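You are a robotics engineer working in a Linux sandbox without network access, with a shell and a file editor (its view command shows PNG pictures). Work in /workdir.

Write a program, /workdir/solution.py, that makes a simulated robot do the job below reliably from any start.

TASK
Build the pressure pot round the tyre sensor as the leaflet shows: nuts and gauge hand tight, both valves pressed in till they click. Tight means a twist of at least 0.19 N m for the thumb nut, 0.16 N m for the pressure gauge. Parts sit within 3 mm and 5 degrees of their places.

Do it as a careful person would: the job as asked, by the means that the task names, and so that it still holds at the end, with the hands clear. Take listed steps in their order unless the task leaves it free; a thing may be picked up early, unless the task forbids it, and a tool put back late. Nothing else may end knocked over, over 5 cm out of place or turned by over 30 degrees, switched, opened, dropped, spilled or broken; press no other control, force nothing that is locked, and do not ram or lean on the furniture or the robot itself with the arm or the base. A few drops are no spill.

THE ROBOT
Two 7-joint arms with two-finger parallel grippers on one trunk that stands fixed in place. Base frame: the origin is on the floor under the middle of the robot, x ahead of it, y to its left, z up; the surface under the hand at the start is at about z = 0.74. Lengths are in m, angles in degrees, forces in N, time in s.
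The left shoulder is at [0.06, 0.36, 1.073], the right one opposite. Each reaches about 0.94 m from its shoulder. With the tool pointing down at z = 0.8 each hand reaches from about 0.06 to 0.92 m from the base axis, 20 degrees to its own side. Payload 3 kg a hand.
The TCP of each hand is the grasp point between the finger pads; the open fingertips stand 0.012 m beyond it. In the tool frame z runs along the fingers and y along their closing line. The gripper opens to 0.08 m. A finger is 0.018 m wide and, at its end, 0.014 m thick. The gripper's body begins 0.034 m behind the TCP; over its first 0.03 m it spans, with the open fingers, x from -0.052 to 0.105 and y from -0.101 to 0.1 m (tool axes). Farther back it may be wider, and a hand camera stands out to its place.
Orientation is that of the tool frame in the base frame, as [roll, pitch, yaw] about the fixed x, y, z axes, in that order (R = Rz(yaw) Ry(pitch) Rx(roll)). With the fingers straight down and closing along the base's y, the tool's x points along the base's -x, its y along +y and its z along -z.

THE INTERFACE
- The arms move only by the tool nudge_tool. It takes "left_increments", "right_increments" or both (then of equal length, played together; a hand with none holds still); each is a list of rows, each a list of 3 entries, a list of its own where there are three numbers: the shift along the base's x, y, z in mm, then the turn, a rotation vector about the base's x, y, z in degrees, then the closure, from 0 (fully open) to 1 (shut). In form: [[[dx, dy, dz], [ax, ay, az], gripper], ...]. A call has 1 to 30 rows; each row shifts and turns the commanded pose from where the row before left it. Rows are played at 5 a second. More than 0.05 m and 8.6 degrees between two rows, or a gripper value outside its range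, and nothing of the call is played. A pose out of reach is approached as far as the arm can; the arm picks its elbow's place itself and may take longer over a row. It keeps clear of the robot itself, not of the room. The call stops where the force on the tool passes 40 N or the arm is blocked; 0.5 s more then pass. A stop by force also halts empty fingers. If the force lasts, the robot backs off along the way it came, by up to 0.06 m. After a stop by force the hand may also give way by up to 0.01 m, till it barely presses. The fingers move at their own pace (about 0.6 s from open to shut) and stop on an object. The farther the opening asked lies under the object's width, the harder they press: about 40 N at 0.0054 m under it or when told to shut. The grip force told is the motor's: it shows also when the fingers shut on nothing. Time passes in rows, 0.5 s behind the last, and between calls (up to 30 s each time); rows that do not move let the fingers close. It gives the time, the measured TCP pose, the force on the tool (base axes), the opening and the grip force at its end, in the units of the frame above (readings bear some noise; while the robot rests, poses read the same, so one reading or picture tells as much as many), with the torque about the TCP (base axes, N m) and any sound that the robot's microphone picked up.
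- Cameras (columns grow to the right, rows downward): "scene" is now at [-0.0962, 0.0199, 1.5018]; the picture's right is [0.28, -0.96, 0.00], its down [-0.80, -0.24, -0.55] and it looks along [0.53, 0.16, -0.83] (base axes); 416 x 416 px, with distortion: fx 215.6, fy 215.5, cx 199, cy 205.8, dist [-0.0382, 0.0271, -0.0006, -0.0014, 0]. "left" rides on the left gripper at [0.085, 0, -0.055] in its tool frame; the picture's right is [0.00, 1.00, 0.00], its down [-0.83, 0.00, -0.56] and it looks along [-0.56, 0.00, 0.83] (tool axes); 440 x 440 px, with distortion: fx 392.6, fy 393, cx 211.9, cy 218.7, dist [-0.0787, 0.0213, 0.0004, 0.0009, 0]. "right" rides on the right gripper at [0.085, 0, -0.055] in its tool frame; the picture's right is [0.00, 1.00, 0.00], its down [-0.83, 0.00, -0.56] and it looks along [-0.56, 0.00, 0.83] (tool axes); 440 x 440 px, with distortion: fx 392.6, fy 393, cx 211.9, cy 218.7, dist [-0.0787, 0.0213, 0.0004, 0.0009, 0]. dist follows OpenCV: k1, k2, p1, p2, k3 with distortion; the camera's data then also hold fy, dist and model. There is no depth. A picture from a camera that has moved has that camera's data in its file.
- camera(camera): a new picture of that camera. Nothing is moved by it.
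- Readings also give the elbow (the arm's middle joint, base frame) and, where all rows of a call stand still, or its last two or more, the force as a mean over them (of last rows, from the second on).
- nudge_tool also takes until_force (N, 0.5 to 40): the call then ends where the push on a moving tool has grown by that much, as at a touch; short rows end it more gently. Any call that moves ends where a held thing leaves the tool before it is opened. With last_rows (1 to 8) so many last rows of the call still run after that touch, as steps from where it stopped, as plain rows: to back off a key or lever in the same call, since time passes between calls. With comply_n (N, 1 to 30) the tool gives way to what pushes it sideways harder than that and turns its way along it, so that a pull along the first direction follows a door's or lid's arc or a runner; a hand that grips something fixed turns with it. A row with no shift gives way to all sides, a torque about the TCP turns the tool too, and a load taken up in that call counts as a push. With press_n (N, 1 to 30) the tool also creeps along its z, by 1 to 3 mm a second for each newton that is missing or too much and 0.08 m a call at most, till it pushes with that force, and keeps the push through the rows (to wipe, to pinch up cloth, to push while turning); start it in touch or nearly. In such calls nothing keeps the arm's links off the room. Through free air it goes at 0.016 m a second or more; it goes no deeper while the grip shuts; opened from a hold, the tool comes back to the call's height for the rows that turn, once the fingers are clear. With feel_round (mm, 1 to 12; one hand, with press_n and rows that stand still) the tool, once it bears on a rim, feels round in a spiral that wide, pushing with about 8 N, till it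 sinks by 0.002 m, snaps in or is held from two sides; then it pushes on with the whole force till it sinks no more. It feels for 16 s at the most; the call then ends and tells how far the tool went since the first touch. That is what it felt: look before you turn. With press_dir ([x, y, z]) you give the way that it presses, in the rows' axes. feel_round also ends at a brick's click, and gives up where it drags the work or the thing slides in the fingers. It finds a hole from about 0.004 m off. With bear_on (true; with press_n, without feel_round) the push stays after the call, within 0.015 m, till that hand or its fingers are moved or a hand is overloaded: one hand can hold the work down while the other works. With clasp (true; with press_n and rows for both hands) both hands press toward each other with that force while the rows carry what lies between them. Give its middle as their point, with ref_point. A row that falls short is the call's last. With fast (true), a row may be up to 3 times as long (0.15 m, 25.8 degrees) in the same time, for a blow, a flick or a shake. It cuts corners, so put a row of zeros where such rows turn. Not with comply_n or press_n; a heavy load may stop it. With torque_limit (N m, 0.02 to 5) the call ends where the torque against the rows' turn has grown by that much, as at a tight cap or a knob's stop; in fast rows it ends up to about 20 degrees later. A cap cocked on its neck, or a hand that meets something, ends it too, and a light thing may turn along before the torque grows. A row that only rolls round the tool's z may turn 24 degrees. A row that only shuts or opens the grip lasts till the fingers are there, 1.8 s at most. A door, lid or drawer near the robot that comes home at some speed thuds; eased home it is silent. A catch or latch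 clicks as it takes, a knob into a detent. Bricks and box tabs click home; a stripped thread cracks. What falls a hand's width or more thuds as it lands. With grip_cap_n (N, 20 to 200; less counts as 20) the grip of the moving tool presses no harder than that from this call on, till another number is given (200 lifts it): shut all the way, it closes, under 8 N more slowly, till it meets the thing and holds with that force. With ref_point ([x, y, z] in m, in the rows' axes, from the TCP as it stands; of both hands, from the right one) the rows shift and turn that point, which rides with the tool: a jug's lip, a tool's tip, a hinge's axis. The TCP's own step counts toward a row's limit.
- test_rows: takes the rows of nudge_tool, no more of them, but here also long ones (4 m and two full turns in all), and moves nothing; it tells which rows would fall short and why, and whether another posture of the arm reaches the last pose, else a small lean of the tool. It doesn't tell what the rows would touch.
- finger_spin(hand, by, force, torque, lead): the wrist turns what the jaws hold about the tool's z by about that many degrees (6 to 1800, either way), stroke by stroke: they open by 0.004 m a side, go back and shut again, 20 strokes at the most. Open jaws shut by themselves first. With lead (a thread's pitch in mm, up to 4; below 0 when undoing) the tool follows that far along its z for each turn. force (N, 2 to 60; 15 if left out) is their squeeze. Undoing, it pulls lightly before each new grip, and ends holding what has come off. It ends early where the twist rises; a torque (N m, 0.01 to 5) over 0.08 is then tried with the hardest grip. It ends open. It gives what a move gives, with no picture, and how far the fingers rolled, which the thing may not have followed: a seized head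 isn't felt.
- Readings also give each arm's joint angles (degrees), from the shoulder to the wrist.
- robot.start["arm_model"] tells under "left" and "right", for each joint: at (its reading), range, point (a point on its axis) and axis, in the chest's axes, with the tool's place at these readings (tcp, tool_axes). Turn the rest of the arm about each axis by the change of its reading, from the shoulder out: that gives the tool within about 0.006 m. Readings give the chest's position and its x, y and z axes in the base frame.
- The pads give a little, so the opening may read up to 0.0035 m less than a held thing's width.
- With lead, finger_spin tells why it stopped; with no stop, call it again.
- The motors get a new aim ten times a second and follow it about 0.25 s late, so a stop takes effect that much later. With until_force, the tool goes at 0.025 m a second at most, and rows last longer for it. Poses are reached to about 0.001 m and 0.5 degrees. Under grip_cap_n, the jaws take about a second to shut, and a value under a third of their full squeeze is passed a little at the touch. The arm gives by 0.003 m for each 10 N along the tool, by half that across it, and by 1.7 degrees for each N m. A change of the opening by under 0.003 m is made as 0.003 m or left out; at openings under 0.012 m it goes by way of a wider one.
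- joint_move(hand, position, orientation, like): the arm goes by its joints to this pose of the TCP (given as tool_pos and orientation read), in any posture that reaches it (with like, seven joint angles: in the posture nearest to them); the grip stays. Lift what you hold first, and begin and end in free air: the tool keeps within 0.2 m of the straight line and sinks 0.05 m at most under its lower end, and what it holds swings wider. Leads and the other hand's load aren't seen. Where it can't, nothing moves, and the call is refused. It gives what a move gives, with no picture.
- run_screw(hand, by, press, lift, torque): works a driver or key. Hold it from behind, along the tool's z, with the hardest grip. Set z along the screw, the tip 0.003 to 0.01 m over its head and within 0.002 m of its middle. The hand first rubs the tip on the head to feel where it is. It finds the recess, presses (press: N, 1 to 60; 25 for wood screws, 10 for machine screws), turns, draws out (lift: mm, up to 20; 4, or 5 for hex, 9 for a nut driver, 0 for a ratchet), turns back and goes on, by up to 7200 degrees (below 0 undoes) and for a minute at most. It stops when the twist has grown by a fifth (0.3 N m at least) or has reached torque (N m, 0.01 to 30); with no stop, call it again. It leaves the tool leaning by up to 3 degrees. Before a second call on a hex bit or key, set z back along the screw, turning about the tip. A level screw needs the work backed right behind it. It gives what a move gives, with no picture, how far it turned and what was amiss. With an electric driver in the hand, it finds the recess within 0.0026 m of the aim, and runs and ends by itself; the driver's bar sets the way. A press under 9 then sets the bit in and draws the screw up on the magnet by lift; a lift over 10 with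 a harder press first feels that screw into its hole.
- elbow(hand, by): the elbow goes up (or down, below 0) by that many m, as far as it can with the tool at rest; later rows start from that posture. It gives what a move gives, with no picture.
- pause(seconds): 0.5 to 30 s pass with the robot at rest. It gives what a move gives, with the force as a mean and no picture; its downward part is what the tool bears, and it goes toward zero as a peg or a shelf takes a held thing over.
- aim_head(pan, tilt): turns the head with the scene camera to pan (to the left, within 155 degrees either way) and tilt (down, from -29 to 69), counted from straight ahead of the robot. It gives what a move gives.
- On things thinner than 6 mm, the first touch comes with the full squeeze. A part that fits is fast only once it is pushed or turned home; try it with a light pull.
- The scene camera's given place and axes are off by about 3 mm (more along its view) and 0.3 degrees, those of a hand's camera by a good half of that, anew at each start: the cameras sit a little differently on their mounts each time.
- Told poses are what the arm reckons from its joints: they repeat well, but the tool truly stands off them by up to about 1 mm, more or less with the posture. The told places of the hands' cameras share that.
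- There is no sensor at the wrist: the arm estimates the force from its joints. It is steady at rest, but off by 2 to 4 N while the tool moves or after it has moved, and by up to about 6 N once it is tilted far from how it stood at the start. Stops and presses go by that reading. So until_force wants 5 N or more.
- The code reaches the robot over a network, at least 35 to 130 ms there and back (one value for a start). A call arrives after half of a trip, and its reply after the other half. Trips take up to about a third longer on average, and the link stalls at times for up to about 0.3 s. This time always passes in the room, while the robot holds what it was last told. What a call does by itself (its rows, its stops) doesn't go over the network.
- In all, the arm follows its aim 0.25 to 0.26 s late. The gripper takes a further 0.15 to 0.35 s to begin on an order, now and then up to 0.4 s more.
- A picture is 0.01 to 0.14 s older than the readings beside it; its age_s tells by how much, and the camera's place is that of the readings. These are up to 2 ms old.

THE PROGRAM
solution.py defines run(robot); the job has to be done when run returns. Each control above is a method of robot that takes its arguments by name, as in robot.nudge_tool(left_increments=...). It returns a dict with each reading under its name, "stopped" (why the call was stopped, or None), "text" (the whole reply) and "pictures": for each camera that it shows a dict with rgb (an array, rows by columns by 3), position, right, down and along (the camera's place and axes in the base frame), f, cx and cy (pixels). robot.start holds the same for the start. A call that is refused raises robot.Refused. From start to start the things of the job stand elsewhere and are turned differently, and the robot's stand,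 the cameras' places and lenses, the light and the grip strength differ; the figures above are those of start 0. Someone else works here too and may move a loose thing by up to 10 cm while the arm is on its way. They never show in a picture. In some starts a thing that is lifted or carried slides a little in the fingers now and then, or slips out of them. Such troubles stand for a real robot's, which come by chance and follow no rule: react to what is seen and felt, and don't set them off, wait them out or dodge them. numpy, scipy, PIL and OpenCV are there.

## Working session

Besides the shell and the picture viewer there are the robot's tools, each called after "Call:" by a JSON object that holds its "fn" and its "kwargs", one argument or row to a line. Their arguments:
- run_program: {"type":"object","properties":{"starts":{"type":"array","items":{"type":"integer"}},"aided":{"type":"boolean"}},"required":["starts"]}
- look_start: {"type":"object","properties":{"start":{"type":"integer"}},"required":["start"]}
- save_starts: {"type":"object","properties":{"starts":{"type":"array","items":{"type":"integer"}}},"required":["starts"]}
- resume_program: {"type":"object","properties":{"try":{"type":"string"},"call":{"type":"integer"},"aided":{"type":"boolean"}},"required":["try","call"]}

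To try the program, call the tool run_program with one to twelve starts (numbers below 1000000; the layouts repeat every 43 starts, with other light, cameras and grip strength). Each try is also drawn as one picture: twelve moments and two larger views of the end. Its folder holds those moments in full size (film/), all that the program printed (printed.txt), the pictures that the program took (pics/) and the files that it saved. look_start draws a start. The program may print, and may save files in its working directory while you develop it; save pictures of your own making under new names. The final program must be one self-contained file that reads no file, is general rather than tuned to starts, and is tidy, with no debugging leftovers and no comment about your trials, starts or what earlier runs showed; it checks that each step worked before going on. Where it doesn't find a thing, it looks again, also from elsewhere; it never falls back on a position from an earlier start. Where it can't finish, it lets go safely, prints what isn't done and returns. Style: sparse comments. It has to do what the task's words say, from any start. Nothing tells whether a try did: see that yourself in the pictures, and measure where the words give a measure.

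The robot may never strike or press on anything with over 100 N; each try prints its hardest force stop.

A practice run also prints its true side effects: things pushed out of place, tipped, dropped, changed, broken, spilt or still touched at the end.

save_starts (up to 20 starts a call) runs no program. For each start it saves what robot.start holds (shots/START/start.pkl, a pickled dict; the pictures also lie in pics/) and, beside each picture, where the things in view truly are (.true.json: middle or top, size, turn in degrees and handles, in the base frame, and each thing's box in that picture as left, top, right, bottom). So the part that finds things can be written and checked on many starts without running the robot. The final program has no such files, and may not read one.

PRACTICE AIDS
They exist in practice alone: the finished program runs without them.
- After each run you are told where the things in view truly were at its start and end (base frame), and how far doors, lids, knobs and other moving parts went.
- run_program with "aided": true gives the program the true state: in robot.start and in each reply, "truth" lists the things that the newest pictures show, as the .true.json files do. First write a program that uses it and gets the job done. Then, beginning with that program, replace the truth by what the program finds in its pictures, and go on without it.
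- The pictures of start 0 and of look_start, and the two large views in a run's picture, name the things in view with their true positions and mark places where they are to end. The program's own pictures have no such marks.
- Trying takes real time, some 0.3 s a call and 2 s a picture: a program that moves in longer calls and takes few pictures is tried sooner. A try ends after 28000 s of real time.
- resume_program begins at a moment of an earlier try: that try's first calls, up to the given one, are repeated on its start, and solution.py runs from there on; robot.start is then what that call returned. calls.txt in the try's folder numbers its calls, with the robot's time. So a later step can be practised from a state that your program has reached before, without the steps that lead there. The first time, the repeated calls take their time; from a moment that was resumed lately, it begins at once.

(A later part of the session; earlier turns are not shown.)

Call:
{"fn": "run_program", "kwargs": {
  "starts": [138,132,133,96]
}}

```text
start 138: the program ran to its end; ended at 1797 s after 750 calls; force stops 0; side effects: none; picture: runs/044_start138/film.png
truly, at the start (base frame, m): pot base middle [0.552, 0.133, 0.804], turned -90.0 degrees; sealed tyre sensor middle [0.503, 0.327, 0.764], turned 44.0 degrees; rubber seal middle [0.645, 0.463, 0.761], turned -90.0 degrees; pot tube middle [0.641, 0.318, 0.778], turned -90.0 degrees; rubber seal middle [0.495, 0.463, 0.761], turned -90.0 degrees; pot lid middle [0.65, -0.057, 0.773], turned -90.0 degrees; thick washer middle [0.527, -0.017, 0.76], turned -90.0 degrees; thick washer middle [0.527, -0.072, 0.76], turned -90.0 degrees; thick washer middle [0.527, -0.127, 0.76], turned -90.0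 degrees; pressure gauge middle [0.658, -0.197, 0.776], turned -90.0 degrees; filler valve middle [0.426, -0.262, 0.76], turned -164.0 degrees; safety valve middle [0.77, 0.06, 0.749], turned -178.0 degrees; beige parts board middle [0.561, 0.133, 0.753], turned -90.0 degrees; pressure pot leaflet middle [0.891, 0.081, 0.873], turned -97.0 degrees
truly, at the end (base frame, m): pot base middle [0.551, 0.131, 0.804], turned -91.0 degrees; pot tube middle [0.561, 0.131, 0.799], turned -49.0 degrees; rubber seal middle [0.561, 0.131, 0.769], turned -150.0 degrees; pot lid middle [0.556, 0.138, 0.846], turned 29.0 degrees; thumb nut middle [0.529, 0.079, 0.85], turned 58.0 degrees; pressure gauge middle [0.56, 0.131, 0.87], turned 62.0 degrees; filler valve middle [0.483, 0.187, 0.793], turned 136.0 degrees
526 tube: the tube slipped out of the fingers
1603 nut: tightened with 0.58 N m
1627 nut: tightened with 0.45 N m
1656 nut: tightened with 0.33 N m
1793 gauge: tightened with 0.27 N m
1797 The pot is built.

start 132: the program ran to its end; ended at 1642 s after 669 calls; force stops 0; side effects: none; picture: runs/044_start132/film.png
truly, at the start (base frame, m): pot base middle [0.615, 0.188, 0.804], turned 85.0 degrees; sealed tyre sensor middle [0.493, 0.359, 0.764], turned -77.0 degrees; rubber seal middle [0.701, 0.507, 0.761], turned -90.0 degrees; pot tube middle [0.694, 0.362, 0.778], turned -90.0 degrees; rubber seal middle [0.551, 0.508, 0.761], turned -90.0 degrees; pot lid middle [0.699, -0.013, 0.773], turned -90.0 degrees; thumb nut middle [0.746, 0.098, 0.758], turned 137.0 degrees; thumb nut middle [0.594, -0.191, 0.758], turned -89.0 degrees; pressure gauge middle [0.705, -0.153, 0.776], turned -90.0 degrees; filler valve middle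 [0.455, -0.162, 0.76], turned -10.0 degrees; beige parts board middle [0.613, 0.178, 0.753], turned -90.0 degrees; pressure pot leaflet middle [0.936, 0.149, 0.873], turned -97.0 degrees
truly, at the end (base frame, m): pot base middle [0.613, 0.188, 0.804], turned 85.0 degrees; pot tube middle [0.605, 0.189, 0.799], turned -107.0 degrees; rubber seal middle [0.603, 0.188, 0.769], turned 48.0 degrees; pot lid middle [0.609, 0.196, 0.846], turned -35.0 degrees; thick washer middle [0.63, 0.133, 0.841], turned -147.0 degrees; thick washer middle [0.639, 0.239, 0.841], turned -140.0 degrees; thumb nut middle [0.639, 0.239, 0.85], turned 108.0 degrees; thumb nut middle [0.543, 0.194, 0.85], turned 105.0 degrees; thumb nut middle [0.63, 0.134, 0.85], turned 52.0 degrees; pressure gauge middle [0.604, 0.189, 0.87], turned -177.0 degrees
1448 nut: tightened with 0.40 N m
1465 nut: tightened with 0.30 N m
1490 nut: tightened with 0.51 N m
1639 gauge: tightened with 0.30 N m
1642 The pot is built.

start 133: the program ran to its end; ended at 1628 s after 671 calls; force stops 0; side effects: none; picture: runs/044_start133/film.png
truly, at the start (base frame, m): pot base middle [0.664, 0.038, 0.804], turned -104.0 degrees; sealed tyre sensor middle [0.532, 0.223, 0.764], turned -157.0 degrees; rubber seal middle [0.747, 0.351, 0.761], turned -90.0 degrees; pot tube middle [0.743, 0.206, 0.778], turned -90.0 degrees; rubber seal middle [0.597, 0.349, 0.761], turned -90.0 degrees; pot lid middle [0.755, -0.169, 0.773], turned -90.0 degrees; thick washer middle [0.631, -0.13, 0.76], turned -90.0 degrees; thick washer middle [0.632, -0.185, 0.76], turned -90.0 degrees; thick washer middle [0.632, -0.24, 0.76], turned -90.0 degrees; thumb nut middle [0.487, -0.1, 0.752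], turned 89.0 degrees; thumb nut middle [0.504, -0.016, 0.758], turned 164.0 degrees; thumb nut middle [0.51, -0.353, 0.758], turned 131.0 degrees; pressure gauge middle [0.763, -0.309, 0.776], turned -90.0 degrees; filler valve middle [0.666, -0.26, 0.76], turned 106.0 degrees; safety valve middle [0.617, -0.338, 0.76], turned 97.0 degrees; beige parts board middle [0.665, 0.02, 0.753], turned -90.0 degrees
truly, at the end (base frame, m): pot base middle [0.664, 0.037, 0.804], turned -104.0 degrees; sealed tyre sensor middle [0.685, 0.033, 0.79], turned -104.0 degrees; rubber seal middle [0.673, 0.036, 0.829], turned -45.0 degrees; pot tube middle [0.674, 0.036, 0.799], turned -104.0 degrees; rubber seal middle [0.673, 0.035, 0.769], turned -141.0 degrees; pot lid middle [0.671, 0.043, 0.846], turned 16.0 degrees; thick washer middle [0.63, -0.009, 0.841], turned 137.0 degrees; thick washer middle [0.733, 0.02, 0.841], turned -81.0 degrees; thick washer middle [0.656, 0.094, 0.841], turned -98.0 degrees; thumb nut middle [0.631, -0.009, 0.85], turned 93.0 degrees; thumb nut middle [0.657, 0.094, 0.85], turned -54.0 degrees; thumb nut middle [0.732, 0.02, 0.85], turned -174.0 degrees; pressure gauge middle [0.674, 0.035, 0.87], turned 145.0 degrees; filler valve middle [0.611, 0.108, 0.793], turned 127.0 degrees; safety valve middle [0.584, 0.001, 0.788], turned -102.0 degrees
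1413 nut: tightened with 0.42 N m
1444 nut: tightened with 0.46 N m
1476 nut: tightened with 0.35 N m
1623 gauge: tightened with 0.31 N m
1627 The pot is built.

start 96: the program ran to its end; ended at 1732 s after 701 calls; force stops 0; side effects: none; picture: runs/044_start96/film.png
truly, at the start (base frame, m): pot base middle [0.52, -0.022, 0.804], turned -96.0 degrees; sealed tyre sensor middle [0.696, 0.071, 0.764], turned 67.0 degrees; rubber seal middle [0.697, 0.345, 0.761], turned -90.0 degrees; pot tube middle [0.693, 0.2, 0.778], turned -90.0 degrees; rubber seal middle [0.547, 0.344, 0.761], turned -90.0 degrees; pot lid middle [0.704, -0.175, 0.773], turned -90.0 degrees; thick washer middle [0.58, -0.136, 0.76], turned -90.0 degrees; thick washer middle [0.581, -0.191, 0.76], turned -90.0 degrees; thick washer middle [0.581, -0.246, 0.76], turned -90.0 degrees; thumb nut middle [0.441, 0.149, 0.752], turned -81.0 degrees; thumb nut middle [0.518, -0.296, 0.758], turned 35.0 degrees; thumb nut middle [0.658, -0.056, 0.758], turned 33.0 degrees; pressure gauge middle [0.712, -0.315, 0.776], turned -90.0 degrees; filler valve middle [0.528, -0.337, 0.76], turned -67.0 degrees; safety valve middle [0.446, -0.334, 0.757], turned 179.0 degrees; beige parts board middle [0.614, 0.014, 0.753], turned -90.0 degrees
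truly, at the end (base frame, m): pot base middle [0.522, -0.024, 0.804], turned -96.0 degrees; pot tube middle [0.531, -0.024, 0.799], turned 54.0 degrees; rubber seal middle [0.531, -0.025, 0.769], turned 89.0 degrees; pot lid middle [0.529, -0.018, 0.846], turned 23.0 degrees; thumb nut middle [0.495, -0.074, 0.85], turned -6.0 degrees; thumb nut middle [0.507, 0.031, 0.85], turned 30.0 degrees; pressure gauge middle [0.532, -0.025, 0.87], turned 56.0 degrees; filler valve middle [0.46, 0.039, 0.793], turned -176.0 degrees; safety valve middle [0.448, -0.071, 0.788], turned -115.0 degrees
1549 nut: tightened with 0.31 N m
1564 nut: tightened with 0.66 N m
1584 nut: tightened with 0.29 N m
1729 gauge: tightened with 0.37 N m
1732 The pot is built.
```

```bash
cd /workdir/runs; for s in 138 132 133 96; do echo "=== $s"; grep -v "^ *[0-9]* \(fit\|view\)" 044_start$s/log.txt | wc -l; done; cat 044_start138/log.txt | cut -c1-200 | head -220
```

```text
=== 138
276
=== 132
261
=== 133
263
=== 96
271
  27 leaflet 1.0 [796.2, 83.5, 740.0, 0.0, 0.0, -5.3] [796.2, 85.5, 0.0, 0.0, 0.0, -7.5]
  54 measure base 0.84 0.8 [562.0, 132.3, 750.8, -0.1, 0.1, 0.1]
  54 versus 
  54 STEP 0 safety valve
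  76 measure safety valve 0.83 0.67 [766.7, 77.2, 746.1, 81.1, 18.4, 1.0]
  76 versus 
  76 restage inf 12.3 [766.7, 77.2, 746.1, 54.9, 69.6, -61.9]
 114 confirm 0.62 8.4 0.51
 124 fetched right 12.3 open 37.6 [-9.8, -3.6, 19.4, -72.7, 63.2, -44.7]
 130 grip 0.6 [0.9, 0.1, 0.8, -0.5, 1.0, 1.6] 37.6
 146 jump [-2.0, -60.0, -14.0, 164.0, -12.0, 76.0, -6.0] [-2.0, -60.0, -14.0, 164.0, -13.0, 76.0, -6.0] [-0.1, 0.0, 0.6, 0.0, 0.0, 0.0] 
 153 measure safety valve 0.85 0.74 [429.8, -160.9, 757.4, -75.2, 35.8, -7.1]
 153 versus 
 161 confirm 0.91 0.0 0.77
 171 fetched left 4.3 open 18.4 [6.7, 0.0, 33.4, -0.0, -117.0, -0.0]
 173 elbow 40.7 [23.0, 40.0, 27.0, 114.0, 8.0, 25.0, -83.0] [29.0, 38.0, 21.0, 114.0, 17.0, 25.0, -89.0] [-0.4, 2.1, -0.6, -0.1, 0.0, 0.0]
 177 grip 0.79 [-0.9, 0.1, 0.1, -0.0, -2.2, 0.0] 18.4
 177 base 0.81 [0.2, -0.0, 0.2, -0.1, -0.0, 0.1]
 178 grip 0.77 [-0.1, 0.0, 0.1, -0.0, -0.5, -0.1] 18.4
 178 base 0.81 [0.0, -0.3, -0.0, -0.1, 0.0, 0.0]
 184 lower True [0.5, 0.1, 6.0] [1.2, 1.1, -2.6]
 201 feel the left tool went since the first touch: [-0.0001, 0.0001, -0.0026]
 201 depth 2.5
 204 short [-2.8, -1.8, 3.1, 1.2, -0.1, 0.1] None
 210 base 0.75 [-0.4, 0.5, -0.5, 0.0, -0.1, -0.1]
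 210 lean 0.6 [1.8, -1.0, 0.0] [-0.1, -0.2, 5.0, -3.3, 0.9, 0.0]
 218 touch [2.2, -1.4, 7.0] [-1.3, 1.5, 1.5]
 224 heard snap
 224 push 3 19.3 6 [0.7, -0.1, 1.7] [-0.1, 1.0, 16.9]
 227 STEP 1 filler valve
 247 measure filler valve 0.87 0.71 [432.4, -284.4, 759.0, -87.7, -25.5, 2.2]
 247 versus 
 247 restage 11.6 8.2 [432.4, -284.4, 759.0, -83.2, 60.9, 81.2]
 281 confirm 0.89 2.3 0.65
 292 fetched left 8.2 open 46.8 [-10.5, 0.0, 23.8, 69.3, 69.3, 69.3]
 296 grip 0.7 [0.2, -0.5, -1.7, -2.9, -0.0, 1.7] 46.8
 304 elbow 40.7 [30.0, 39.0, 24.0, 107.0, -19.0, 40.0, -25.0] [34.0, 38.0, 19.0, 107.0, -15.0, 39.0, -27.0] [0.1, -0.0, -0.2, 0.6, -0.1, -0.1]
 314 measure filler valve 0.88 0.66 [413.6, -141.6, 758.8, -1.8, 90.1, 1.6]
 314 versus 
 326 confirm 0.89 0.0 0.75
 337 fetched right 6.1 open 16.6 [7.9, 0.0, 30.0, -0.0, -111.0, -0.0]
 338 elbow 30.5 [-3.0, 24.0, 29.0, 135.0, -6.0, 42.0, -152.0] [19.0, 22.0, 8.0, 134.0, 8.0, 43.0, -162.0] [-2.5, -1.8, 0.2, -0.1, 0.2, -0.2]
 342 grip 0.62 [0.5, 0.0, -0.7, 0.1, -1.0, 0.2] 16.6
 342 base 0.78 [-1.1, -0.2, -1.6, 0.1, 0.1, 0.0]
 344 grip 0.61 [0.2, 0.0, -0.2, 0.0, 0.4, 0.0] 16.6
 344 base 0.8 [0.0, 0.3, 0.2, 0.1, 0.0, 0.0]
 348 lower True [-0.6, -0.1, 9.6] [2.2, 2.0, 3.0]
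 358 feel the right tool went since the first touch: [-0.0015, -0.0007, -0.005] | stopped in row 1 (right hand): it sank and bears again, or is held from two sides; the commanded pose is now the measu
 358 depth 4.6
 366 base 0.73 [-0.0, -0.1, 0.2, 0.0, -0.2, -0.1]
 366 lean 0.69 [-0.9, -1.5, 0.0] [-0.1, -0.2, 5.3, -2.3, 0.7, -0.0]
 373 touch [0.1, -1.1, 6.7] [-1.6, 1.1, 0.6]
 379 heard snap
 379 push 3 15.5 6 [1.1, -0.6, 2.1] [0.0, 0.3, 16.9]
 382 STEP 2 sensor
 393 measure sensor 0.74 0.72 [516.3, 313.4, 750.6, 0.2, 0.4, 134.3]
 393 versus 
 399 confirm 0.76 0.0 0.74
 410 fetched left 5.2 open 66.0 [7.5, 0.0, 19.0, 180.0, -0.0, 0.0]
 416 grip 0.44 [-0.2, -0.2, 0.0, -0.2, -0.2, 0.1] 66.0
 416 base 0.54 [0.6, -0.1, 0.4, -0.0, 0.0, 0.0]
 418 grip 0.36 [-0.1, 0.1, 0.1, 0.1, -0.2, 0.3] 66.0
 418 base 0.61 [1.0, 0.3, 0.5, 0.0, 0.0, 0.0]
 425 lower True [0.4, -0.3, 5.4] [-1.3, 1.3, 2.6]
 429 feel the left tool went since the first touch: [-0.003, -0.0002, -0.0049] | stopped in row 1 (left hand): it sank and bears again, or is held from two sides; the commanded pose is now the measure
 429 lower False [-2.3, -0.6, 0.3] [-1.1, 0.2, 1.7]
 440 base 0.73 [-0.0, 0.2, 0.1, 0.0, -0.2, -0.0]
 440 inspect 0.71 [-0.8, -0.7, 0.2, -0.0, 0.1, 0.1] 
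 440 STEP 3 seal
 454 measure seal 0.87 0.81 [496.5, 462.3, 758.8, -0.2, -0.1, 0.0]
 454 versus 
 461 confirm 0.65 0.0 0.87
 471 fetched left 4.2 open 6.0 [0.0, 52.4, 13.5, 0.0, 180.0, 0.0]
 475 grip 0.74 [-0.1, 0.6, -0.5, 0.3, 0.8, -0.0] 6.0
 475 base 0.7 [0.1, -0.1, 0.4, 0.0, -0.1, 0.1]
 477 grip 0.76 [0.1, 0.0, -0.1, 0.0, 0.1, 0.0] 6.0
 477 base 0.71 [0.1, 0.0, 0.1, 0.1, -0.0, 0.0]
 485 lower False [-0.4, 0.6, 15.3] [-0.3, -0.1, 0.5]
 485 grip 0.72 [0.1, -0.0, -0.2, -0.2, -0.1, 0.0] 6.0
 485 base 0.71 [-0.1, 0.2, -0.3, 0.0, 0.0, -0.2]
 490 lower True [0.5, -0.0, 10.4] [0.5, -0.7, 1.3]
 501 base 0.8 [-0.3, -0.5, 0.1, -0.1, 0.0, 0.1]
 501 inspect 0.7 [-0.3, 0.6, 0.6, 0.1, -0.1, -0.0] 
 501 STEP 4 tube
 509 measure tube 0.73 0.51 [641.6, 318.1, 750.9, -0.1, -0.0, 0.0]
 509 versus 
 513 confirm 0.54 1.6 0.51
 524 fetched left 1.8 open 4.8 [0.0, 51.4, 54.0, 0.0, 180.0, 0.0]
 526 >> tube: the tube slipped out of the fingers
 526 TROUBLE check_hold < play < follow < make_for < travel
 533 search 0 [(0.49, [697.7, 351.6, 751.0, 0.0, 0.0, 0.0])]
 533 search 0 [(0.49, [697.7, 351.6, 751.0, 0.0, 0.0, 0.0])]
 560 search 1 [(0.46, [698.7, 350.4, 751.0, 0.0, 0.0, 0.0])]
 560 search 1 [(0.46, [698.7, 350.4, 751.0, 0.0, 0.0, 0.0])]
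 617 search 2 [(0.6, [698.0, 351.0, 751.0, 0.0, 0.0, 0.0])]
 628 base 0.82 [-0.2, -0.5, -0.0, -0.1, 0.1, 0.0]
 634 measure tube 0.61 0.58 [698.3, 351.5, 750.9, -0.1, -0.2, -0.0]
 634 versus 
 644 confirm 0.44 0.0 0.67
 655 fetched left 1.7 open 4.8 [0.0, 51.4, 54.0, 180.0, -0.0, 0.0]
 658 grip 0.48 [-0.6, -0.4, 0.8, 0.4, 0.1, 0.3] 4.8
 658 base 0.7 [-0.1, -0.1, -0.2, -0.0, 0.0, 0.1]
 661 grip 0.47 [-0.0, -0.1, 0.1, -0.0, 0.1, 0.0] 4.8
 661 base 0.69 [-0.0, 0.3, 0.3, 0.0, 0.0, -0.0]
 670 lower False [0.3, 0.2, 8.2] [-1.3, 0.0, -0.7]
 670 grip 0.52 [-0.1, 0.0, 0.2, 0.3, 0.2, 0.1] 4.8
 670 base 0.53 [0.5, 0.7, -0.7, 0.0, 0.1, -0.1]
 674 lower True [0.1, 0.4, 1.0] [-2.4, -0.1, 1.6]
 683 base 0.76 [-0.4, -1.0, 0.6, -0.1, -0.0, 0.1]
 683 inspect 0.53 [-0.6, 0.5, 0.6, -0.3, 0.1, 0.0] 
 683 STEP 5 seal
 691 measure seal 0.87 0.8 [645.8, 462.9, 759.0, -0.1, 0.1, 0.0]
 691 versus 
 697 confirm 0.64 0.0 0.86
 708 fetched left 0.3 open 6.0 [0.0, 52.4, 13.5, 0.0, 180.0, 0.0]
 711 grip 0.78 [0.4, 0.6, -0.9, 0.7, -0.2, 0.2] 6.0
 711 base 0.59 [0.6, 1.3, 0.0, 0.1, -0.2, 0.0]
 713 grip 0.78 [0.1, 0.0, -0.2, 0.1, 0.1, 0.1] 6.0
 713 base 0.6 [0.2, 0.1, 0.9, 0.1, -0.1, 0.1]
 716 lower False [-0.5, 0.3, 3.5] [-1.0, 0.0, 1.0]
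 716 grip 0.84 [-0.1, -0.1, 0.1, -0.1, -0.1, -0.0] 6.0
 716 base 0.63 [-0.3, -0.3, -0.4, 0.1, -0.0, -0.1]
 721 lower False [-0.9, 0.5, -0.9] [-0.3, 0.6, 4.9]
 730 base 0.74 [-0.3, -0.5, -0.6, -0.0, 0.1, 0.0]
 730 inspect 0.7 [-1.2, 0.8, 0.0, -0.2, -0.4, -0.0] 
 730 STEP 6 lid
 744 measure lid 0.97 0.69 [641.5, -57.0, 757.9, -0.0, -0.0, 0.1]
 744 versus 
 749 confirm 0.77 0.0 0.69
 760 fetched right 1.4 open 30.4 [0.0, 0.0, 24.0, 127.3, -127.3, -0.0]
 761 elbow 35.5 [11.0, 41.0, 18.0, 102.0, -18.0, 40.0, -52.0] [21.0, 39.0, 7.0, 103.0, -7.0, 39.0, -59.0] [-0.2, -0.9, 1.0, -0.1, 0.0, -0.2]
 765 grip 0.61 [-0.1, -0.0, 3.8, 0.1, 0.1, 2.0] 30.4
 765 base 0.7 [-1.6, -0.3, 0.5, -0.1, 0.1, -0.6]
 767 grip 0.62 [0.0, -0.0, 0.0, 0.0, -0.0, 0.1] 30.4
 769 grip 0.63 [0.0, 0.0, -0.0, -0.0, 0.0, -0.0] 30.4
 777 lower False [-0.2, -0.4, 0.7] [-0.9, 3.3, -1.7]
 786 base 0.63 [0.1, 0.6, -1.0, 0.0, 0.1, 0.6]
 786 inspect 0.67 [-0.1, 0.1, 0.1, 0.4, -0.1, -0.4] 
 786 STEP 7 washer
 798 measure washer 0.81 0.72 [526.5, -17.1, 757.2, 0.6, 0.5, 0.0]
 798 versus 
 799 confirm 0.14 0.4 0.51
 810 fetched right 2.0 open 16.0 [0.0, 0.0, 7.5, 0.0, 180.0, 0.0]
 814 grip 0.64 [-1.6, 0.2, 6.2, 1.4, 1.3, -0.0] 16.0
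 814 base 0.68 [0.3, -0.4, -0.2, -0.1, 0.0, -0.1]
 816 grip 0.66 [0.0, -0.0, -0.0, -0.3, 0.2, -0.0] 16.0
 816 base 0.67 [-0.3, 0.2, 0.1, -0.0, 0.0, 0.0]
 822 lower True [1.9, -0.3, 5.6] [0.5, 4.4, -0.6]
 833 base 0.67 [0.0, -0.2, 0.2, 0.0, 0.1, 0.2]
 833 inspect 0.57 [0.5, 0.1, -0.5, 0.5, 0.4, 0.0] 
 833 STEP 8 washer
 841 measure washer 0.82 0.68 [526.7, -72.2, 757.8, -0.4, 0.6, 0.0]
 841 versus 
 848 confirm 0.05 1.1 0.53
 859 fetched right 2.5 open 16.2 [0.0, 0.0, 7.5, 0.0, 180.0, 0.0]
 864 grip 0.73 [-0.7, 0.5, 0.7, 3.4, 0.2, 0.0] 16.2
 864 base 0.69 [0.2, 0.3, -0.4, -0.1, -0.1, -0.2]
 865 grip 0.73 [-0.3, 0.0, 0.2, 0.7, -0.2, 0.0] 16.2
 865 base 0.7 [-0.0, -0.3, -0.3, -0.1, -0.1, 0.0]
 872 lower False [1.4, -0.3, 6.1] [-1.8, 2.5, 2.8]
 883 elbow 26.4 [-30.0, -46.0, 14.0, 157.0, 11.0, 69.0, -25.0] [-6.0, -45.0, -8.0, 157.0, -6.0, 68.0, -9.0] [-0.3, -0.2, 0.4, 0.0, 0.0, 0.2]
 888 base 0.67 [1.3, 0.0, 1.9, 0.0, 0.1, 0.0]
 888 inspect 0.54 [0.2, -0.3, 0.4, -0.6, -2.0, 0.0] 
 888 STEP 9 washer
 900 measure washer 0.81 0.75 [527.1, -127.3, 757.2, -0.4, 0.3, 0.0]
 900 versus 
 903 confirm 0.68 0.5 0.58
 914 fetched right 2.6 open 16.4 [0.0, 0.0, 7.5, 0.0, 180.0, 0.0]
 918 grip 0.58 [0.0, 0.2, 0.7, 1.8, 0.6, -0.0] 16.4
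 918 base 0.51 [-1.7, -0.1, -0.9, -0.1, -0.0, -0.1]
 920 grip 0.59 [-0.2, 0.0, 0.2, -0.1, -0.3, 0.0] 16.4
 920 base 0.53 [-0.1, 0.2, -0.1, -0.0, -0.0, -0.0]
 926 lower False [1.3, -0.0, 5.7] [0.8, 2.5, 1.5]
 936 base 0.59 [0.2, -0.2, -0.6, 0.0, 0.1, 0.0]
 936 inspect 0.59 [-0.4, -0.6, -0.1, 0.5, 0.8, -0.0] 
 936 STEP 10 nut
 948 measure nut 0.84 0.57 [427.2, 51.2, 750.6, -0.3, 0.5, -0.1]
 948 versus 
 957 confirm 0.86 0.7 0.54
 966 fetched left 1.7 open 24.6 [0.0, 0.0, 17.0, 0.0, 180.0, 0.0]
 968 elbow 45.1 [6.0, 24.0, 29.0, 139.0, -32.0, 22.0, -132.0] [23.0, 21.0, 14.0, 140.0, -15.0, 19.0, -144.0] [-1.3, -0.5, -0.3, 0.1, -0.2, 0.1]
 977 grip 0.5 [-0.7, -0.1, -0.1, -0.2, -0.9, -0.0] 24.6
 977 base 0.66 [1.4, -0.3, 1.7, -0.0, 0.0, -0.0]
 978 grip 0.48 [-0.1, 0.1, 0.2, 0.1, -0.6, -0.0] 24.6
 978 base 0.67 [-0.0, 0.2, 0.2, 0.0, 0.0, -0.0]
 984 lower True [0.7, 1.0, 5.3] [-0.8, -1.6, 0.9]
 986 roll [0.3, 0.0, 5.0] [-3.0, 2.3, 3.1] 24.4
 987 roll [-1.2, 0.0, 4.7] [-1.3, 0.9, 1.5] 24.4
 988 roll [-1.9, 1.3, 4.2] [-1.6, -0.3, 5.5] 24.0
 990 roll [-0.8, 2.6, 3.9] [-1.9, 1.7, 2.8] 23.4
 991 pull 3.9 3.9 [-0.9, 0.8, 0.3]
1054 spin [-0.2, 1.0, 17.6] [-1.2, -0.9, -0.3] fingers rolled: 940.0 | strokes: 6
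1118 spin [-0.5, 0.5, 15.6] [-0.9, 1.1, 0.3] fingers rolled: 900.0 | strokes: 6
1143 spin [-1.0, 0.4, 15.9] [-1.7, 0.4, -0.7] fingers rolled: 101.0 | strokes: 3 | stopped: the twist at the wrist rose to the torque asked for
1152 base 0.64 [0.2, -0.0, -0.4, 0.1, 0.0, 0.2]
1152 inspect 0.59 [0.3, 0.6, 0.0, 1.8, -2.5, -0.0] 
1152 STEP 11 nut
1163 measure nut 0.85 0.57 [440.1, -60.8, 750.4, -0.8, 1.1, -0.0]
1163 versus 
1170 confirm 0.77 0.0 0.48
1179 fetched right 1.5 open 25.0 [0.0, 0.0, 17.0, 0.0, 180.0, 0.0]
1186 grip 0.41 [-0.5, 0.0, -0.3, -0.2, -0.8, 0.0] 25.0
1186 base 0.62 [-1.3, 0.1, -0.7, -0.0, 0.0, -0.2]
1188 grip 0.42 [-0.2, -0.0, 0.2, 0.1, 0.1, 0.0] 25.0
1188 base 0.6 [-0.0, -0.0, -0.1, -0.0, 0.0, 0.0]
1194 lower True [0.4, -0.1, 5.7] [-1.6, 1.2, 2.5]
1195 roll [0.3, -0.6, 5.3] [-2.4, -1.2, 5.4] 25.0
1197 roll [-0.5, -0.5, 4.9] [-6.7, -2.5, 2.2] 25.0
1198 roll [-0.7, 0.0, 4.6] [-5.8, -3.7, 3.6] 25.0
1199 roll [-0.3, 0.8, 4.5] [-4.9, 0.3, 4.1] 25.0
1201 pull 4.5 4.6 [-3.1, 3.3, -0.6]
1265 spin [-0.2, 0.0, 16.8] [-1.9, 3.5, 0.1] fingers rolled: 930.0 | strokes: 6
1327 spin [0.0, 0.2, 12.0] [-2.8, 0.5, -0.5] fingers rolled: 900.0 | strokes: 6
1352 spin [-0.2, -0.2, 10.9] [-1.2, 2.6, -0.5] fingers rolled: 64.0 | strokes: 3 | stopped: the twist at the wrist rose to the torque asked for
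1365 base 0.67 [0.9, 0.1, 0.3, 0.1, -0.1, 0.0]
1365 inspect 0.55 [-0.5, -0.7, -0.2, -3.0, 3.2, -0.0] 
1365 STEP 12 nut
1375 measure nut 0.8 0.62 [406.6, 146.8, 751.0, -1.3, -1.3, -0.0]
1375 versus 
1386 jump [-8.0, -59.0, -9.0, 164.0, -8.0, 75.0, -10.0] [-7.0, -59.0, -9.0, 164.0, -8.0, 75.0, -10.0] [-0.5, -0.1, 0.5, -0.2, -0.1, 0.1] 
```

View /workdir/runs/044_start138/film.png

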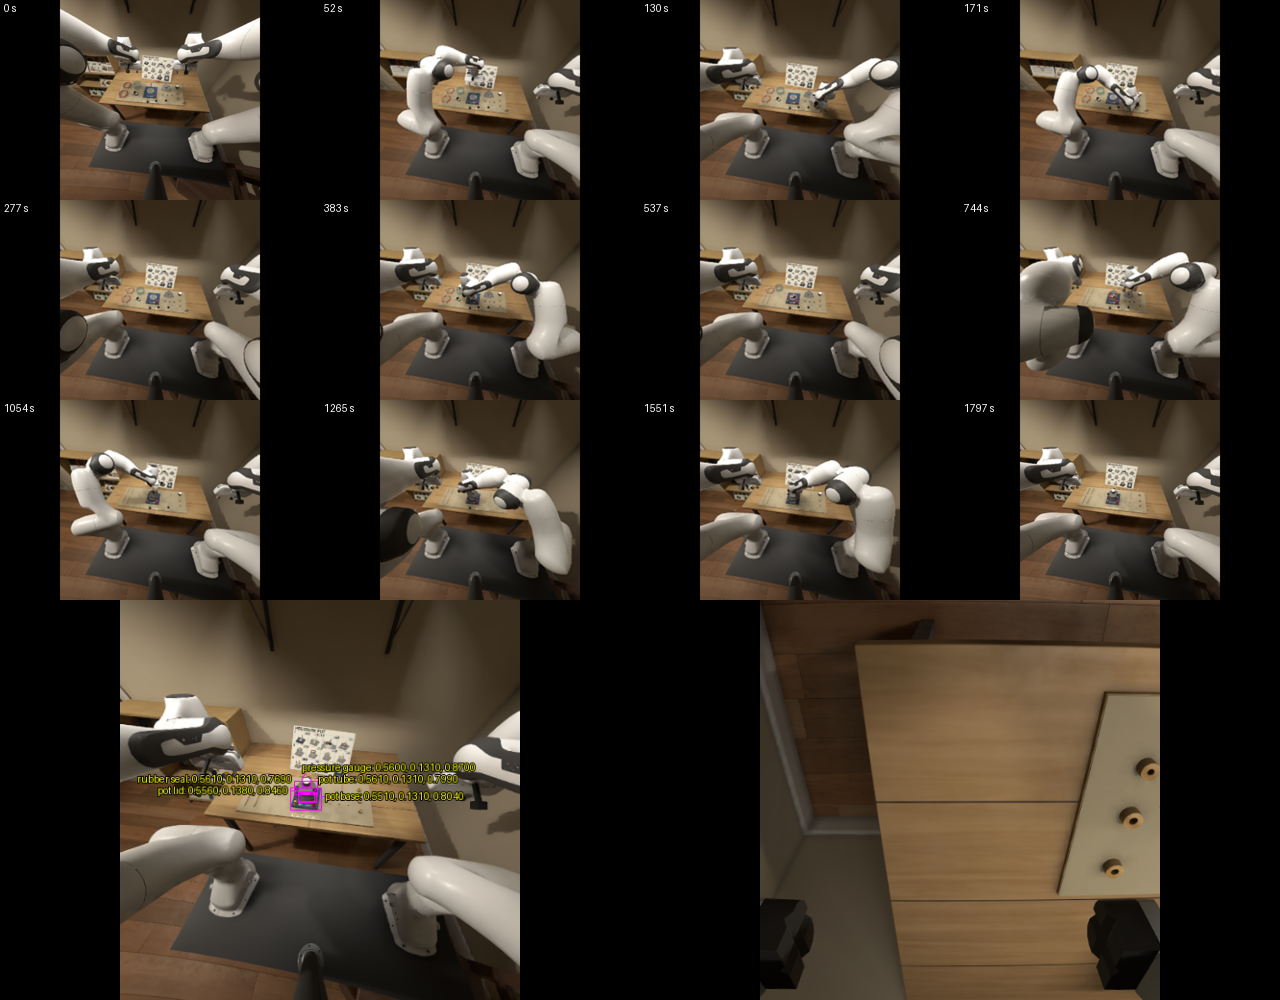

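```bash
cd /workdir/runs; for s in 138 132 133 96; do echo "=== $s"; grep -E "TROUBLE|>>|search|heard|depth|short|wring|twist|restage|inspect|pull" 044_start$s/log.txt | cut -c1-150; done
```

```text
=== 138
  76 restage inf 12.3 [766.7, 77.2, 746.1, 54.9, 69.6, -61.9]
 201 depth 2.5
 204 short [-2.8, -1.8, 3.1, 1.2, -0.1, 0.1] None
 224 heard snap
 247 restage 11.6 8.2 [432.4, -284.4, 759.0, -83.2, 60.9, 81.2]
 358 depth 4.6
 379 heard snap
 440 inspect 0.71 [-0.8, -0.7, 0.2, -0.0, 0.1, 0.1] 
 501 inspect 0.7 [-0.3, 0.6, 0.6, 0.1, -0.1, -0.0] 
 526 >> tube: the tube slipped out of the fingers
 526 TROUBLE check_hold < play < follow < make_for < travel
 533 search 0 [(0.49, [697.7, 351.6, 751.0, 0.0, 0.0, 0.0])]
 533 search 0 [(0.49, [697.7, 351.6, 751.0, 0.0, 0.0, 0.0])]
 560 search 1 [(0.46, [698.7, 350.4, 751.0, 0.0, 0.0, 0.0])]
 560 search 1 [(0.46, [698.7, 350.4, 751.0, 0.0, 0.0, 0.0])]
 617 search 2 [(0.6, [698.0, 351.0, 751.0, 0.0, 0.0, 0.0])]
 683 inspect 0.53 [-0.6, 0.5, 0.6, -0.3, 0.1, 0.0] 
 730 inspect 0.7 [-1.2, 0.8, 0.0, -0.2, -0.4, -0.0] 
 786 inspect 0.67 [-0.1, 0.1, 0.1, 0.4, -0.1, -0.4] 
 833 inspect 0.57 [0.5, 0.1, -0.5, 0.5, 0.4, 0.0] 
 888 inspect 0.54 [0.2, -0.3, 0.4, -0.6, -2.0, 0.0] 
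 936 inspect 0.59 [-0.4, -0.6, -0.1, 0.5, 0.8, -0.0] 
 991 pull 3.9 3.9 [-0.9, 0.8, 0.3]
1143 spin [-1.0, 0.4, 15.9] [-1.7, 0.4, -0.7] fingers rolled: 101.0 | strokes: 3 | stopped: the twist at the wrist rose to the torque asked for
1152 inspect 0.59 [0.3, 0.6, 0.0, 1.8, -2.5, -0.0] 
1201 pull 4.5 4.6 [-3.1, 3.3, -0.6]
1352 spin [-0.2, -0.2, 10.9] [-1.2, 2.6, -0.5] fingers rolled: 64.0 | strokes: 3 | stopped: the twist at the wrist rose to the torque asked for
1365 inspect 0.55 [-0.5, -0.7, -0.2, -3.0, 3.2, -0.0] 
1423 pull 5.6 5.6 [-1.0, 1.5, 1.0]
1574 spin [0.8, 0.1, 15.7] [-2.6, 3.1, 1.2] fingers rolled: 64.0 | strokes: 3 | stopped: the twist at the wrist rose to the torque asked for
1582 inspect 0.55 [0.2, -0.8, 0.3, -2.1, -1.6, 0.0] 
1595 wring 0.2 0.04 [-3.5, 1.3, -0.3] 
1599 wring 0.58 0.5 [-5.2, 2.1, -0.4] 
1603 >> nut: tightened with 0.58 N m
1617 wring 0.13 0.12 [-1.8, -0.4, -1.0] 
1622 wring 0.45 0.26 [-2.4, 1.9, 2.0] 
1627 >> nut: tightened with 0.45 N m
1640 wring 0.25 0.19 [-3.5, 0.8, 0.4] 
1646 wring 0.16 0.16 [-4.9, 0.9, -1.6] 
1652 wring 0.33 0.12 [-0.5, 0.2, 1.1] 
1656 >> nut: tightened with 0.33 N m
1693 pull 2.2 2.2 [-0.9, 1.4, 1.8]
1767 spin [0.1, 0.4, 43.7] [-1.8, 3.1, 0.9] fingers rolled: 815.0 | strokes: 7 | stopped: the twist at the wrist rose to the torque asked for
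1775 inspect 0.64 [-0.3, -0.0, 0.1, -0.1, 0.3, 0.0] 
1789 wring 0.27 0.29 [-2.2, 2.3, 0.5] 
1793 >> gauge: tightened with 0.27 N m
1797 >> The pot is built.
=== 132
  72 restage inf 9.6 [579.2, -276.6, 746.2, 81.9, 50.6, -92.7]
 198 depth 3.5
 202 short [2.1, 2.1, 5.5, -0.7, 0.3, -0.5] None
 221 heard snap
 281 depth 5.4
 305 heard snap
 358 inspect 0.75 [0.3, -0.1, 0.7, -0.0, 0.8, 0.2] 
 412 inspect 0.72 [-0.6, -0.0, 0.5, -0.2, -0.2, 0.0] 
 465 inspect 0.52 [1.2, 0.7, 0.5, 0.5, -0.1, -0.0] 
 511 inspect 0.79 [0.3, 0.8, 0.2, 0.0, -0.2, -0.0] 
 566 inspect 0.76 [-0.2, 0.2, -0.0, 0.3, 0.0, 0.2] 
 624 inspect 0.59 [0.3, 0.8, -0.7, -0.8, -1.0, 0.0] 
 671 inspect 0.66 [0.7, -0.7, -0.4, 0.7, 0.7, 0.0] 
 712 inspect 0.64 [0.5, -0.5, -0.1, -0.4, 1.0, -0.0] 
 762 pull 4.4 4.4 [1.7, -0.7, 1.3]
 912 spin [-1.6, 1.0, 19.0] [0.6, -1.0, 0.8] fingers rolled: 101.0 | strokes: 3 | stopped: the twist at the wrist rose to the torque asked for
 921 inspect 0.57 [0.2, -0.4, -0.6, -2.2, -2.2, 0.0] 
 971 pull 4.4 4.4 [-3.6, -1.5, 0.1]
1122 spin [0.7, -0.0, 16.3] [0.9, -1.4, 0.1] fingers rolled: 99.0 | strokes: 3 | stopped: the twist at the wrist rose to the torque asked for
1137 inspect 0.57 [1.1, 0.2, 0.2, 3.0, -2.4, 0.0] 
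1145 restage inf 9.4 [441.1, 58.1, 751.7, 123.8, 0.3, -130.4]
1241 pull 5.5 5.5 [0.3, 0.9, 1.1]
1390 spin [-1.5, 0.8, 18.2] [3.1, 1.5, -0.8] fingers rolled: 98.0 | strokes: 3 | stopped: the twist at the wrist rose to the torque asked for
1398 inspect 0.56 [0.2, 0.8, 0.4, 1.7, -2.6, -0.0] 
1411 wring 0.01 -0.01 [1.4, 1.7, 1.3] 
1417 wring 0.23 0.05 [2.0, 2.4, -1.2] 
1422 wring -0.04 -0.02 [1.1, 3.0, 0.3] 
1427 wring 0.22 0.02 [1.8, 0.7, 0.1] 
1432 wring 0.05 0.13 [0.7, 0.9, 0.0] 
1437 wring 0.16 0.12 [1.0, 1.5, -2.0] 
1443 wring 0.4 0.34 [1.6, 3.5, -1.9] 
1448 >> nut: tightened with 0.40 N m
1461 wring 0.3 0.22 [1.8, 0.5, 0.2] 
1465 >> nut: tightened with 0.30 N m
1479 wring 0.25 0.03 [3.1, 2.4, 0.1] 
1486 wring 0.51 0.43 [-0.3, 2.8, 1.0] 
1490 >> nut: tightened with 0.51 N m
1537 pull 2.4 2.4 [2.5, 1.7, -0.3]
1610 spin [-0.2, -0.8, 34.6] [1.3, -0.3, -0.5] fingers rolled: 811.0 | strokes: 7 | stopped: the twist at the wrist rose to the torque asked for
1623 inspect 0.63 [-0.0, -0.2, 0.0, 0.3, -0.2, -0.0] 
1635 wring 0.3 0.19 [1.6, 0.7, -0.9] 
1639 >> gauge: tightened with 0.30 N m
1642 >> The pot is built.
=== 133
 124 depth 3.5
 127 short [-3.2, -1.0, 1.2, -0.5, 0.0, 0.2] None
 156 heard snap
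 172 restage inf 7.7 [669.9, -284.9, 758.9, -81.7, 61.4, 80.5]
 275 depth 5.2
 298 heard snap
 353 inspect 0.75 [0.4, 0.8, 0.2, 0.1, -0.2, -0.1] 
 408 inspect 0.75 [-0.0, -0.4, 0.5, 0.1, -0.3, 0.0] 
 464 inspect 0.54 [-0.9, 1.3, 0.6, 0.3, 0.4, 0.0] 
 512 inspect 0.73 [-0.4, 0.1, 0.3, -0.1, -0.0, 0.0] 
 564 inspect 0.77 [0.0, -0.2, 0.1, -0.1, 0.1, -0.0] 
 612 inspect 0.63 [-0.3, -0.1, 0.9, -0.1, -1.5, -0.0] 
 659 inspect 0.65 [0.1, 0.4, 0.3, 0.8, -1.0, 0.0] 
 681 short [-1.2, -3.4, -1.7, -0.3, 0.3, 0.0] None
 715 inspect 0.54 [-0.6, -0.6, 0.1, 0.3, -1.0, 0.0] 
 760 pull 6.1 6.2 [-2.2, 0.0, -0.6]
 912 spin [0.3, 0.2, 20.1] [-0.2, 1.9, 0.1] fingers rolled: 117.0 | strokes: 3 | stopped: the twist at the wrist rose to the torque asked for
 922 inspect 0.61 [0.7, 0.6, 0.4, 2.6, -0.2, -0.0] 
 970 pull 4.6 4.7 [-4.3, 0.0, 1.9]
1123 spin [-0.0, -0.4, 17.6] [0.2, 1.2, 0.3] fingers rolled: 100.0 | strokes: 3 | stopped: the twist at the wrist rose to the torque asked for
1132 inspect 0.62 [0.1, 0.7, 0.2, 2.7, 1.5, -0.0] 
1138 restage inf 7.9 [494.0, -100.8, 750.9, -122.9, 0.9, 130.6]
1228 pull 5.7 5.7 [0.9, 1.0, 0.4]
1382 spin [1.2, 0.1, 20.3] [-0.2, 1.3, 0.2] fingers rolled: 101.0 | strokes: 3 | stopped: the twist at the wrist rose to the torque asked for
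1390 inspect 0.61 [0.3, -0.1, -0.2, 1.9, 0.1, -0.0] 
1403 wring 0.06 0.27 [-0.3, 1.5, 2.2] 
1409 wring 0.42 0.6 [-0.4, 0.9, -0.3] 
1413 >> nut: tightened with 0.42 N m
1425 wring 0.2 0.34 [-0.2, 1.4, 0.2] 
1430 wring 0.27 0.35 [-0.3, 1.2, -0.1] 
1434 wring 0.02 0.19 [-0.4, 0.7, 0.7] 
1439 wring 0.46 0.66 [-0.8, 0.5, -0.2] 
1444 >> nut: tightened with 0.46 N m
1457 wring 0.25 0.4 [-0.3, 1.3, 0.6] 
1462 wring 0.25 0.36 [0.6, 0.8, -0.8] 
1467 wring -0.05 -0.03 [0.5, 1.0, 0.5] 
1472 wring 0.35 0.41 [-1.2, 0.6, 0.7] 
1476 >> nut: tightened with 0.35 N m
1515 pull 3.0 3.1 [2.8, 1.7, -0.7]
1591 spin [-0.2, -0.0, 37.9] [-0.6, 0.4, 0.5] fingers rolled: 804.0 | strokes: 7 | stopped: the twist at the wrist rose to the torque asked for
1599 inspect 0.59 [0.0, 0.1, 0.2, 0.1, -0.0, 0.0] 
1613 wring 0.2 0.4 [0.4, 1.0, 0.5] 
1618 wring 0.31 0.5 [-0.6, 0.8, 0.6] 
1623 >> gauge: tightened with 0.31 N m
1627 >> The pot is built.
=== 96
  79 restage inf 10.5 [461.9, -335.7, 764.6, -152.3, 7.7, 90.0]
 199 depth 3.3
 221 heard snap
 242 short [0.8, -4.3, -0.6, 0.2, -0.2, 0.0] None
 247 restage 15.6 12.4 [514.2, -317.9, 759.3, 49.3, 81.4, -48.1]
 348 depth 5.2
 369 heard snap
 380 restage inf 8.3 [712.7, 63.3, 750.7, -0.8, 0.9, 157.2]
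 464 inspect 0.68 [0.1, 0.4, 0.2, -0.2, 0.0, 1.0] 
 521 inspect 0.64 [0.0, 0.3, 0.2, -0.6, 0.3, -0.0] 
 579 inspect 0.53 [-1.3, 0.7, 0.5, 0.5, 0.5, -0.0] 
 628 inspect 0.66 [0.4, 0.6, 0.2, -0.1, 0.2, -0.0] 
 683 inspect 0.76 [-0.2, -0.1, 0.2, 0.1, 0.5, 0.0] 
 733 inspect 0.72 [0.9, 0.3, -0.7, -0.4, 0.4, -0.0] 
 741 short [-3.3, 1.9, 0.0, 0.0, 0.2, 0.1] None
 778 inspect 0.58 [0.1, 0.2, -0.0, -1.7, 0.2, -0.0] 
 833 inspect 0.74 [0.2, -0.2, -0.1, -1.1, 1.0, 0.0] 
 885 pull 6.1 6.1 [-2.9, -1.7, 2.2]
1042 spin [0.7, -0.3, 18.3] [-0.9, -0.1, 1.1] fingers rolled: 101.0 | strokes: 3 | stopped: the twist at the wrist rose to the torque asked for
1050 inspect 0.58 [-0.1, -0.9, -0.5, -1.4, 1.3, -0.0] 
1101 pull 4.3 4.3 [-1.5, 0.8, 1.0]
1259 spin [1.2, -0.6, 15.7] [-2.7, -1.3, 0.9] fingers rolled: 101.0 | strokes: 3 | stopped: the twist at the wrist rose to the torque asked for
1267 inspect 0.55 [1.0, -0.4, 0.3, 0.6, -3.8, -0.0] 
1283 restage inf 5.8 [447.0, 150.1, 748.2, 102.3, 0.3, -147.8]
1366 pull 6.5 6.5 [-4.4, -2.0, 3.2]
1521 spin [-0.1, -0.3, 18.4] [-1.5, 0.1, 0.5] fingers rolled: 101.0 | strokes: 3 | stopped: the twist at the wrist rose to the torque asked for
1530 inspect 0.58 [0.3, 0.2, 0.7, 2.7, -1.8, -0.0] 
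1544 wring 0.31 0.44 [-1.6, 1.3, 1.2] 
1549 >> nut: tightened with 0.31 N m
1560 wring 0.66 0.75 [-2.1, 1.4, -0.1] 
1564 >> nut: tightened with 0.66 N m
1576 wring 0.02 0.19 [-1.3, 1.5, -0.5] 
1580 wring 0.29 0.48 [-1.8, 1.4, 2.9] 
1584 >> nut: tightened with 0.29 N m
1622 pull 2.7 2.7 [-4.2, -0.8, 4.0]
1700 spin [-1.0, -0.2, 37.7] [-2.6, 1.7, 1.9] fingers rolled: 795.0 | strokes: 7 | stopped: the twist at the wrist rose to the torque asked for
1707 inspect 0.66 [-0.6, 0.1, -0.4, 0.6, -0.2, 0.0] 
1720 wring 0.2 0.3 [-1.3, 1.2, 0.8] 
1725 wring 0.37 0.48 [-1.6, -1.1, 1.1] 
1729 >> gauge: tightened with 0.37 N m
1732 >> The pot is built.
```

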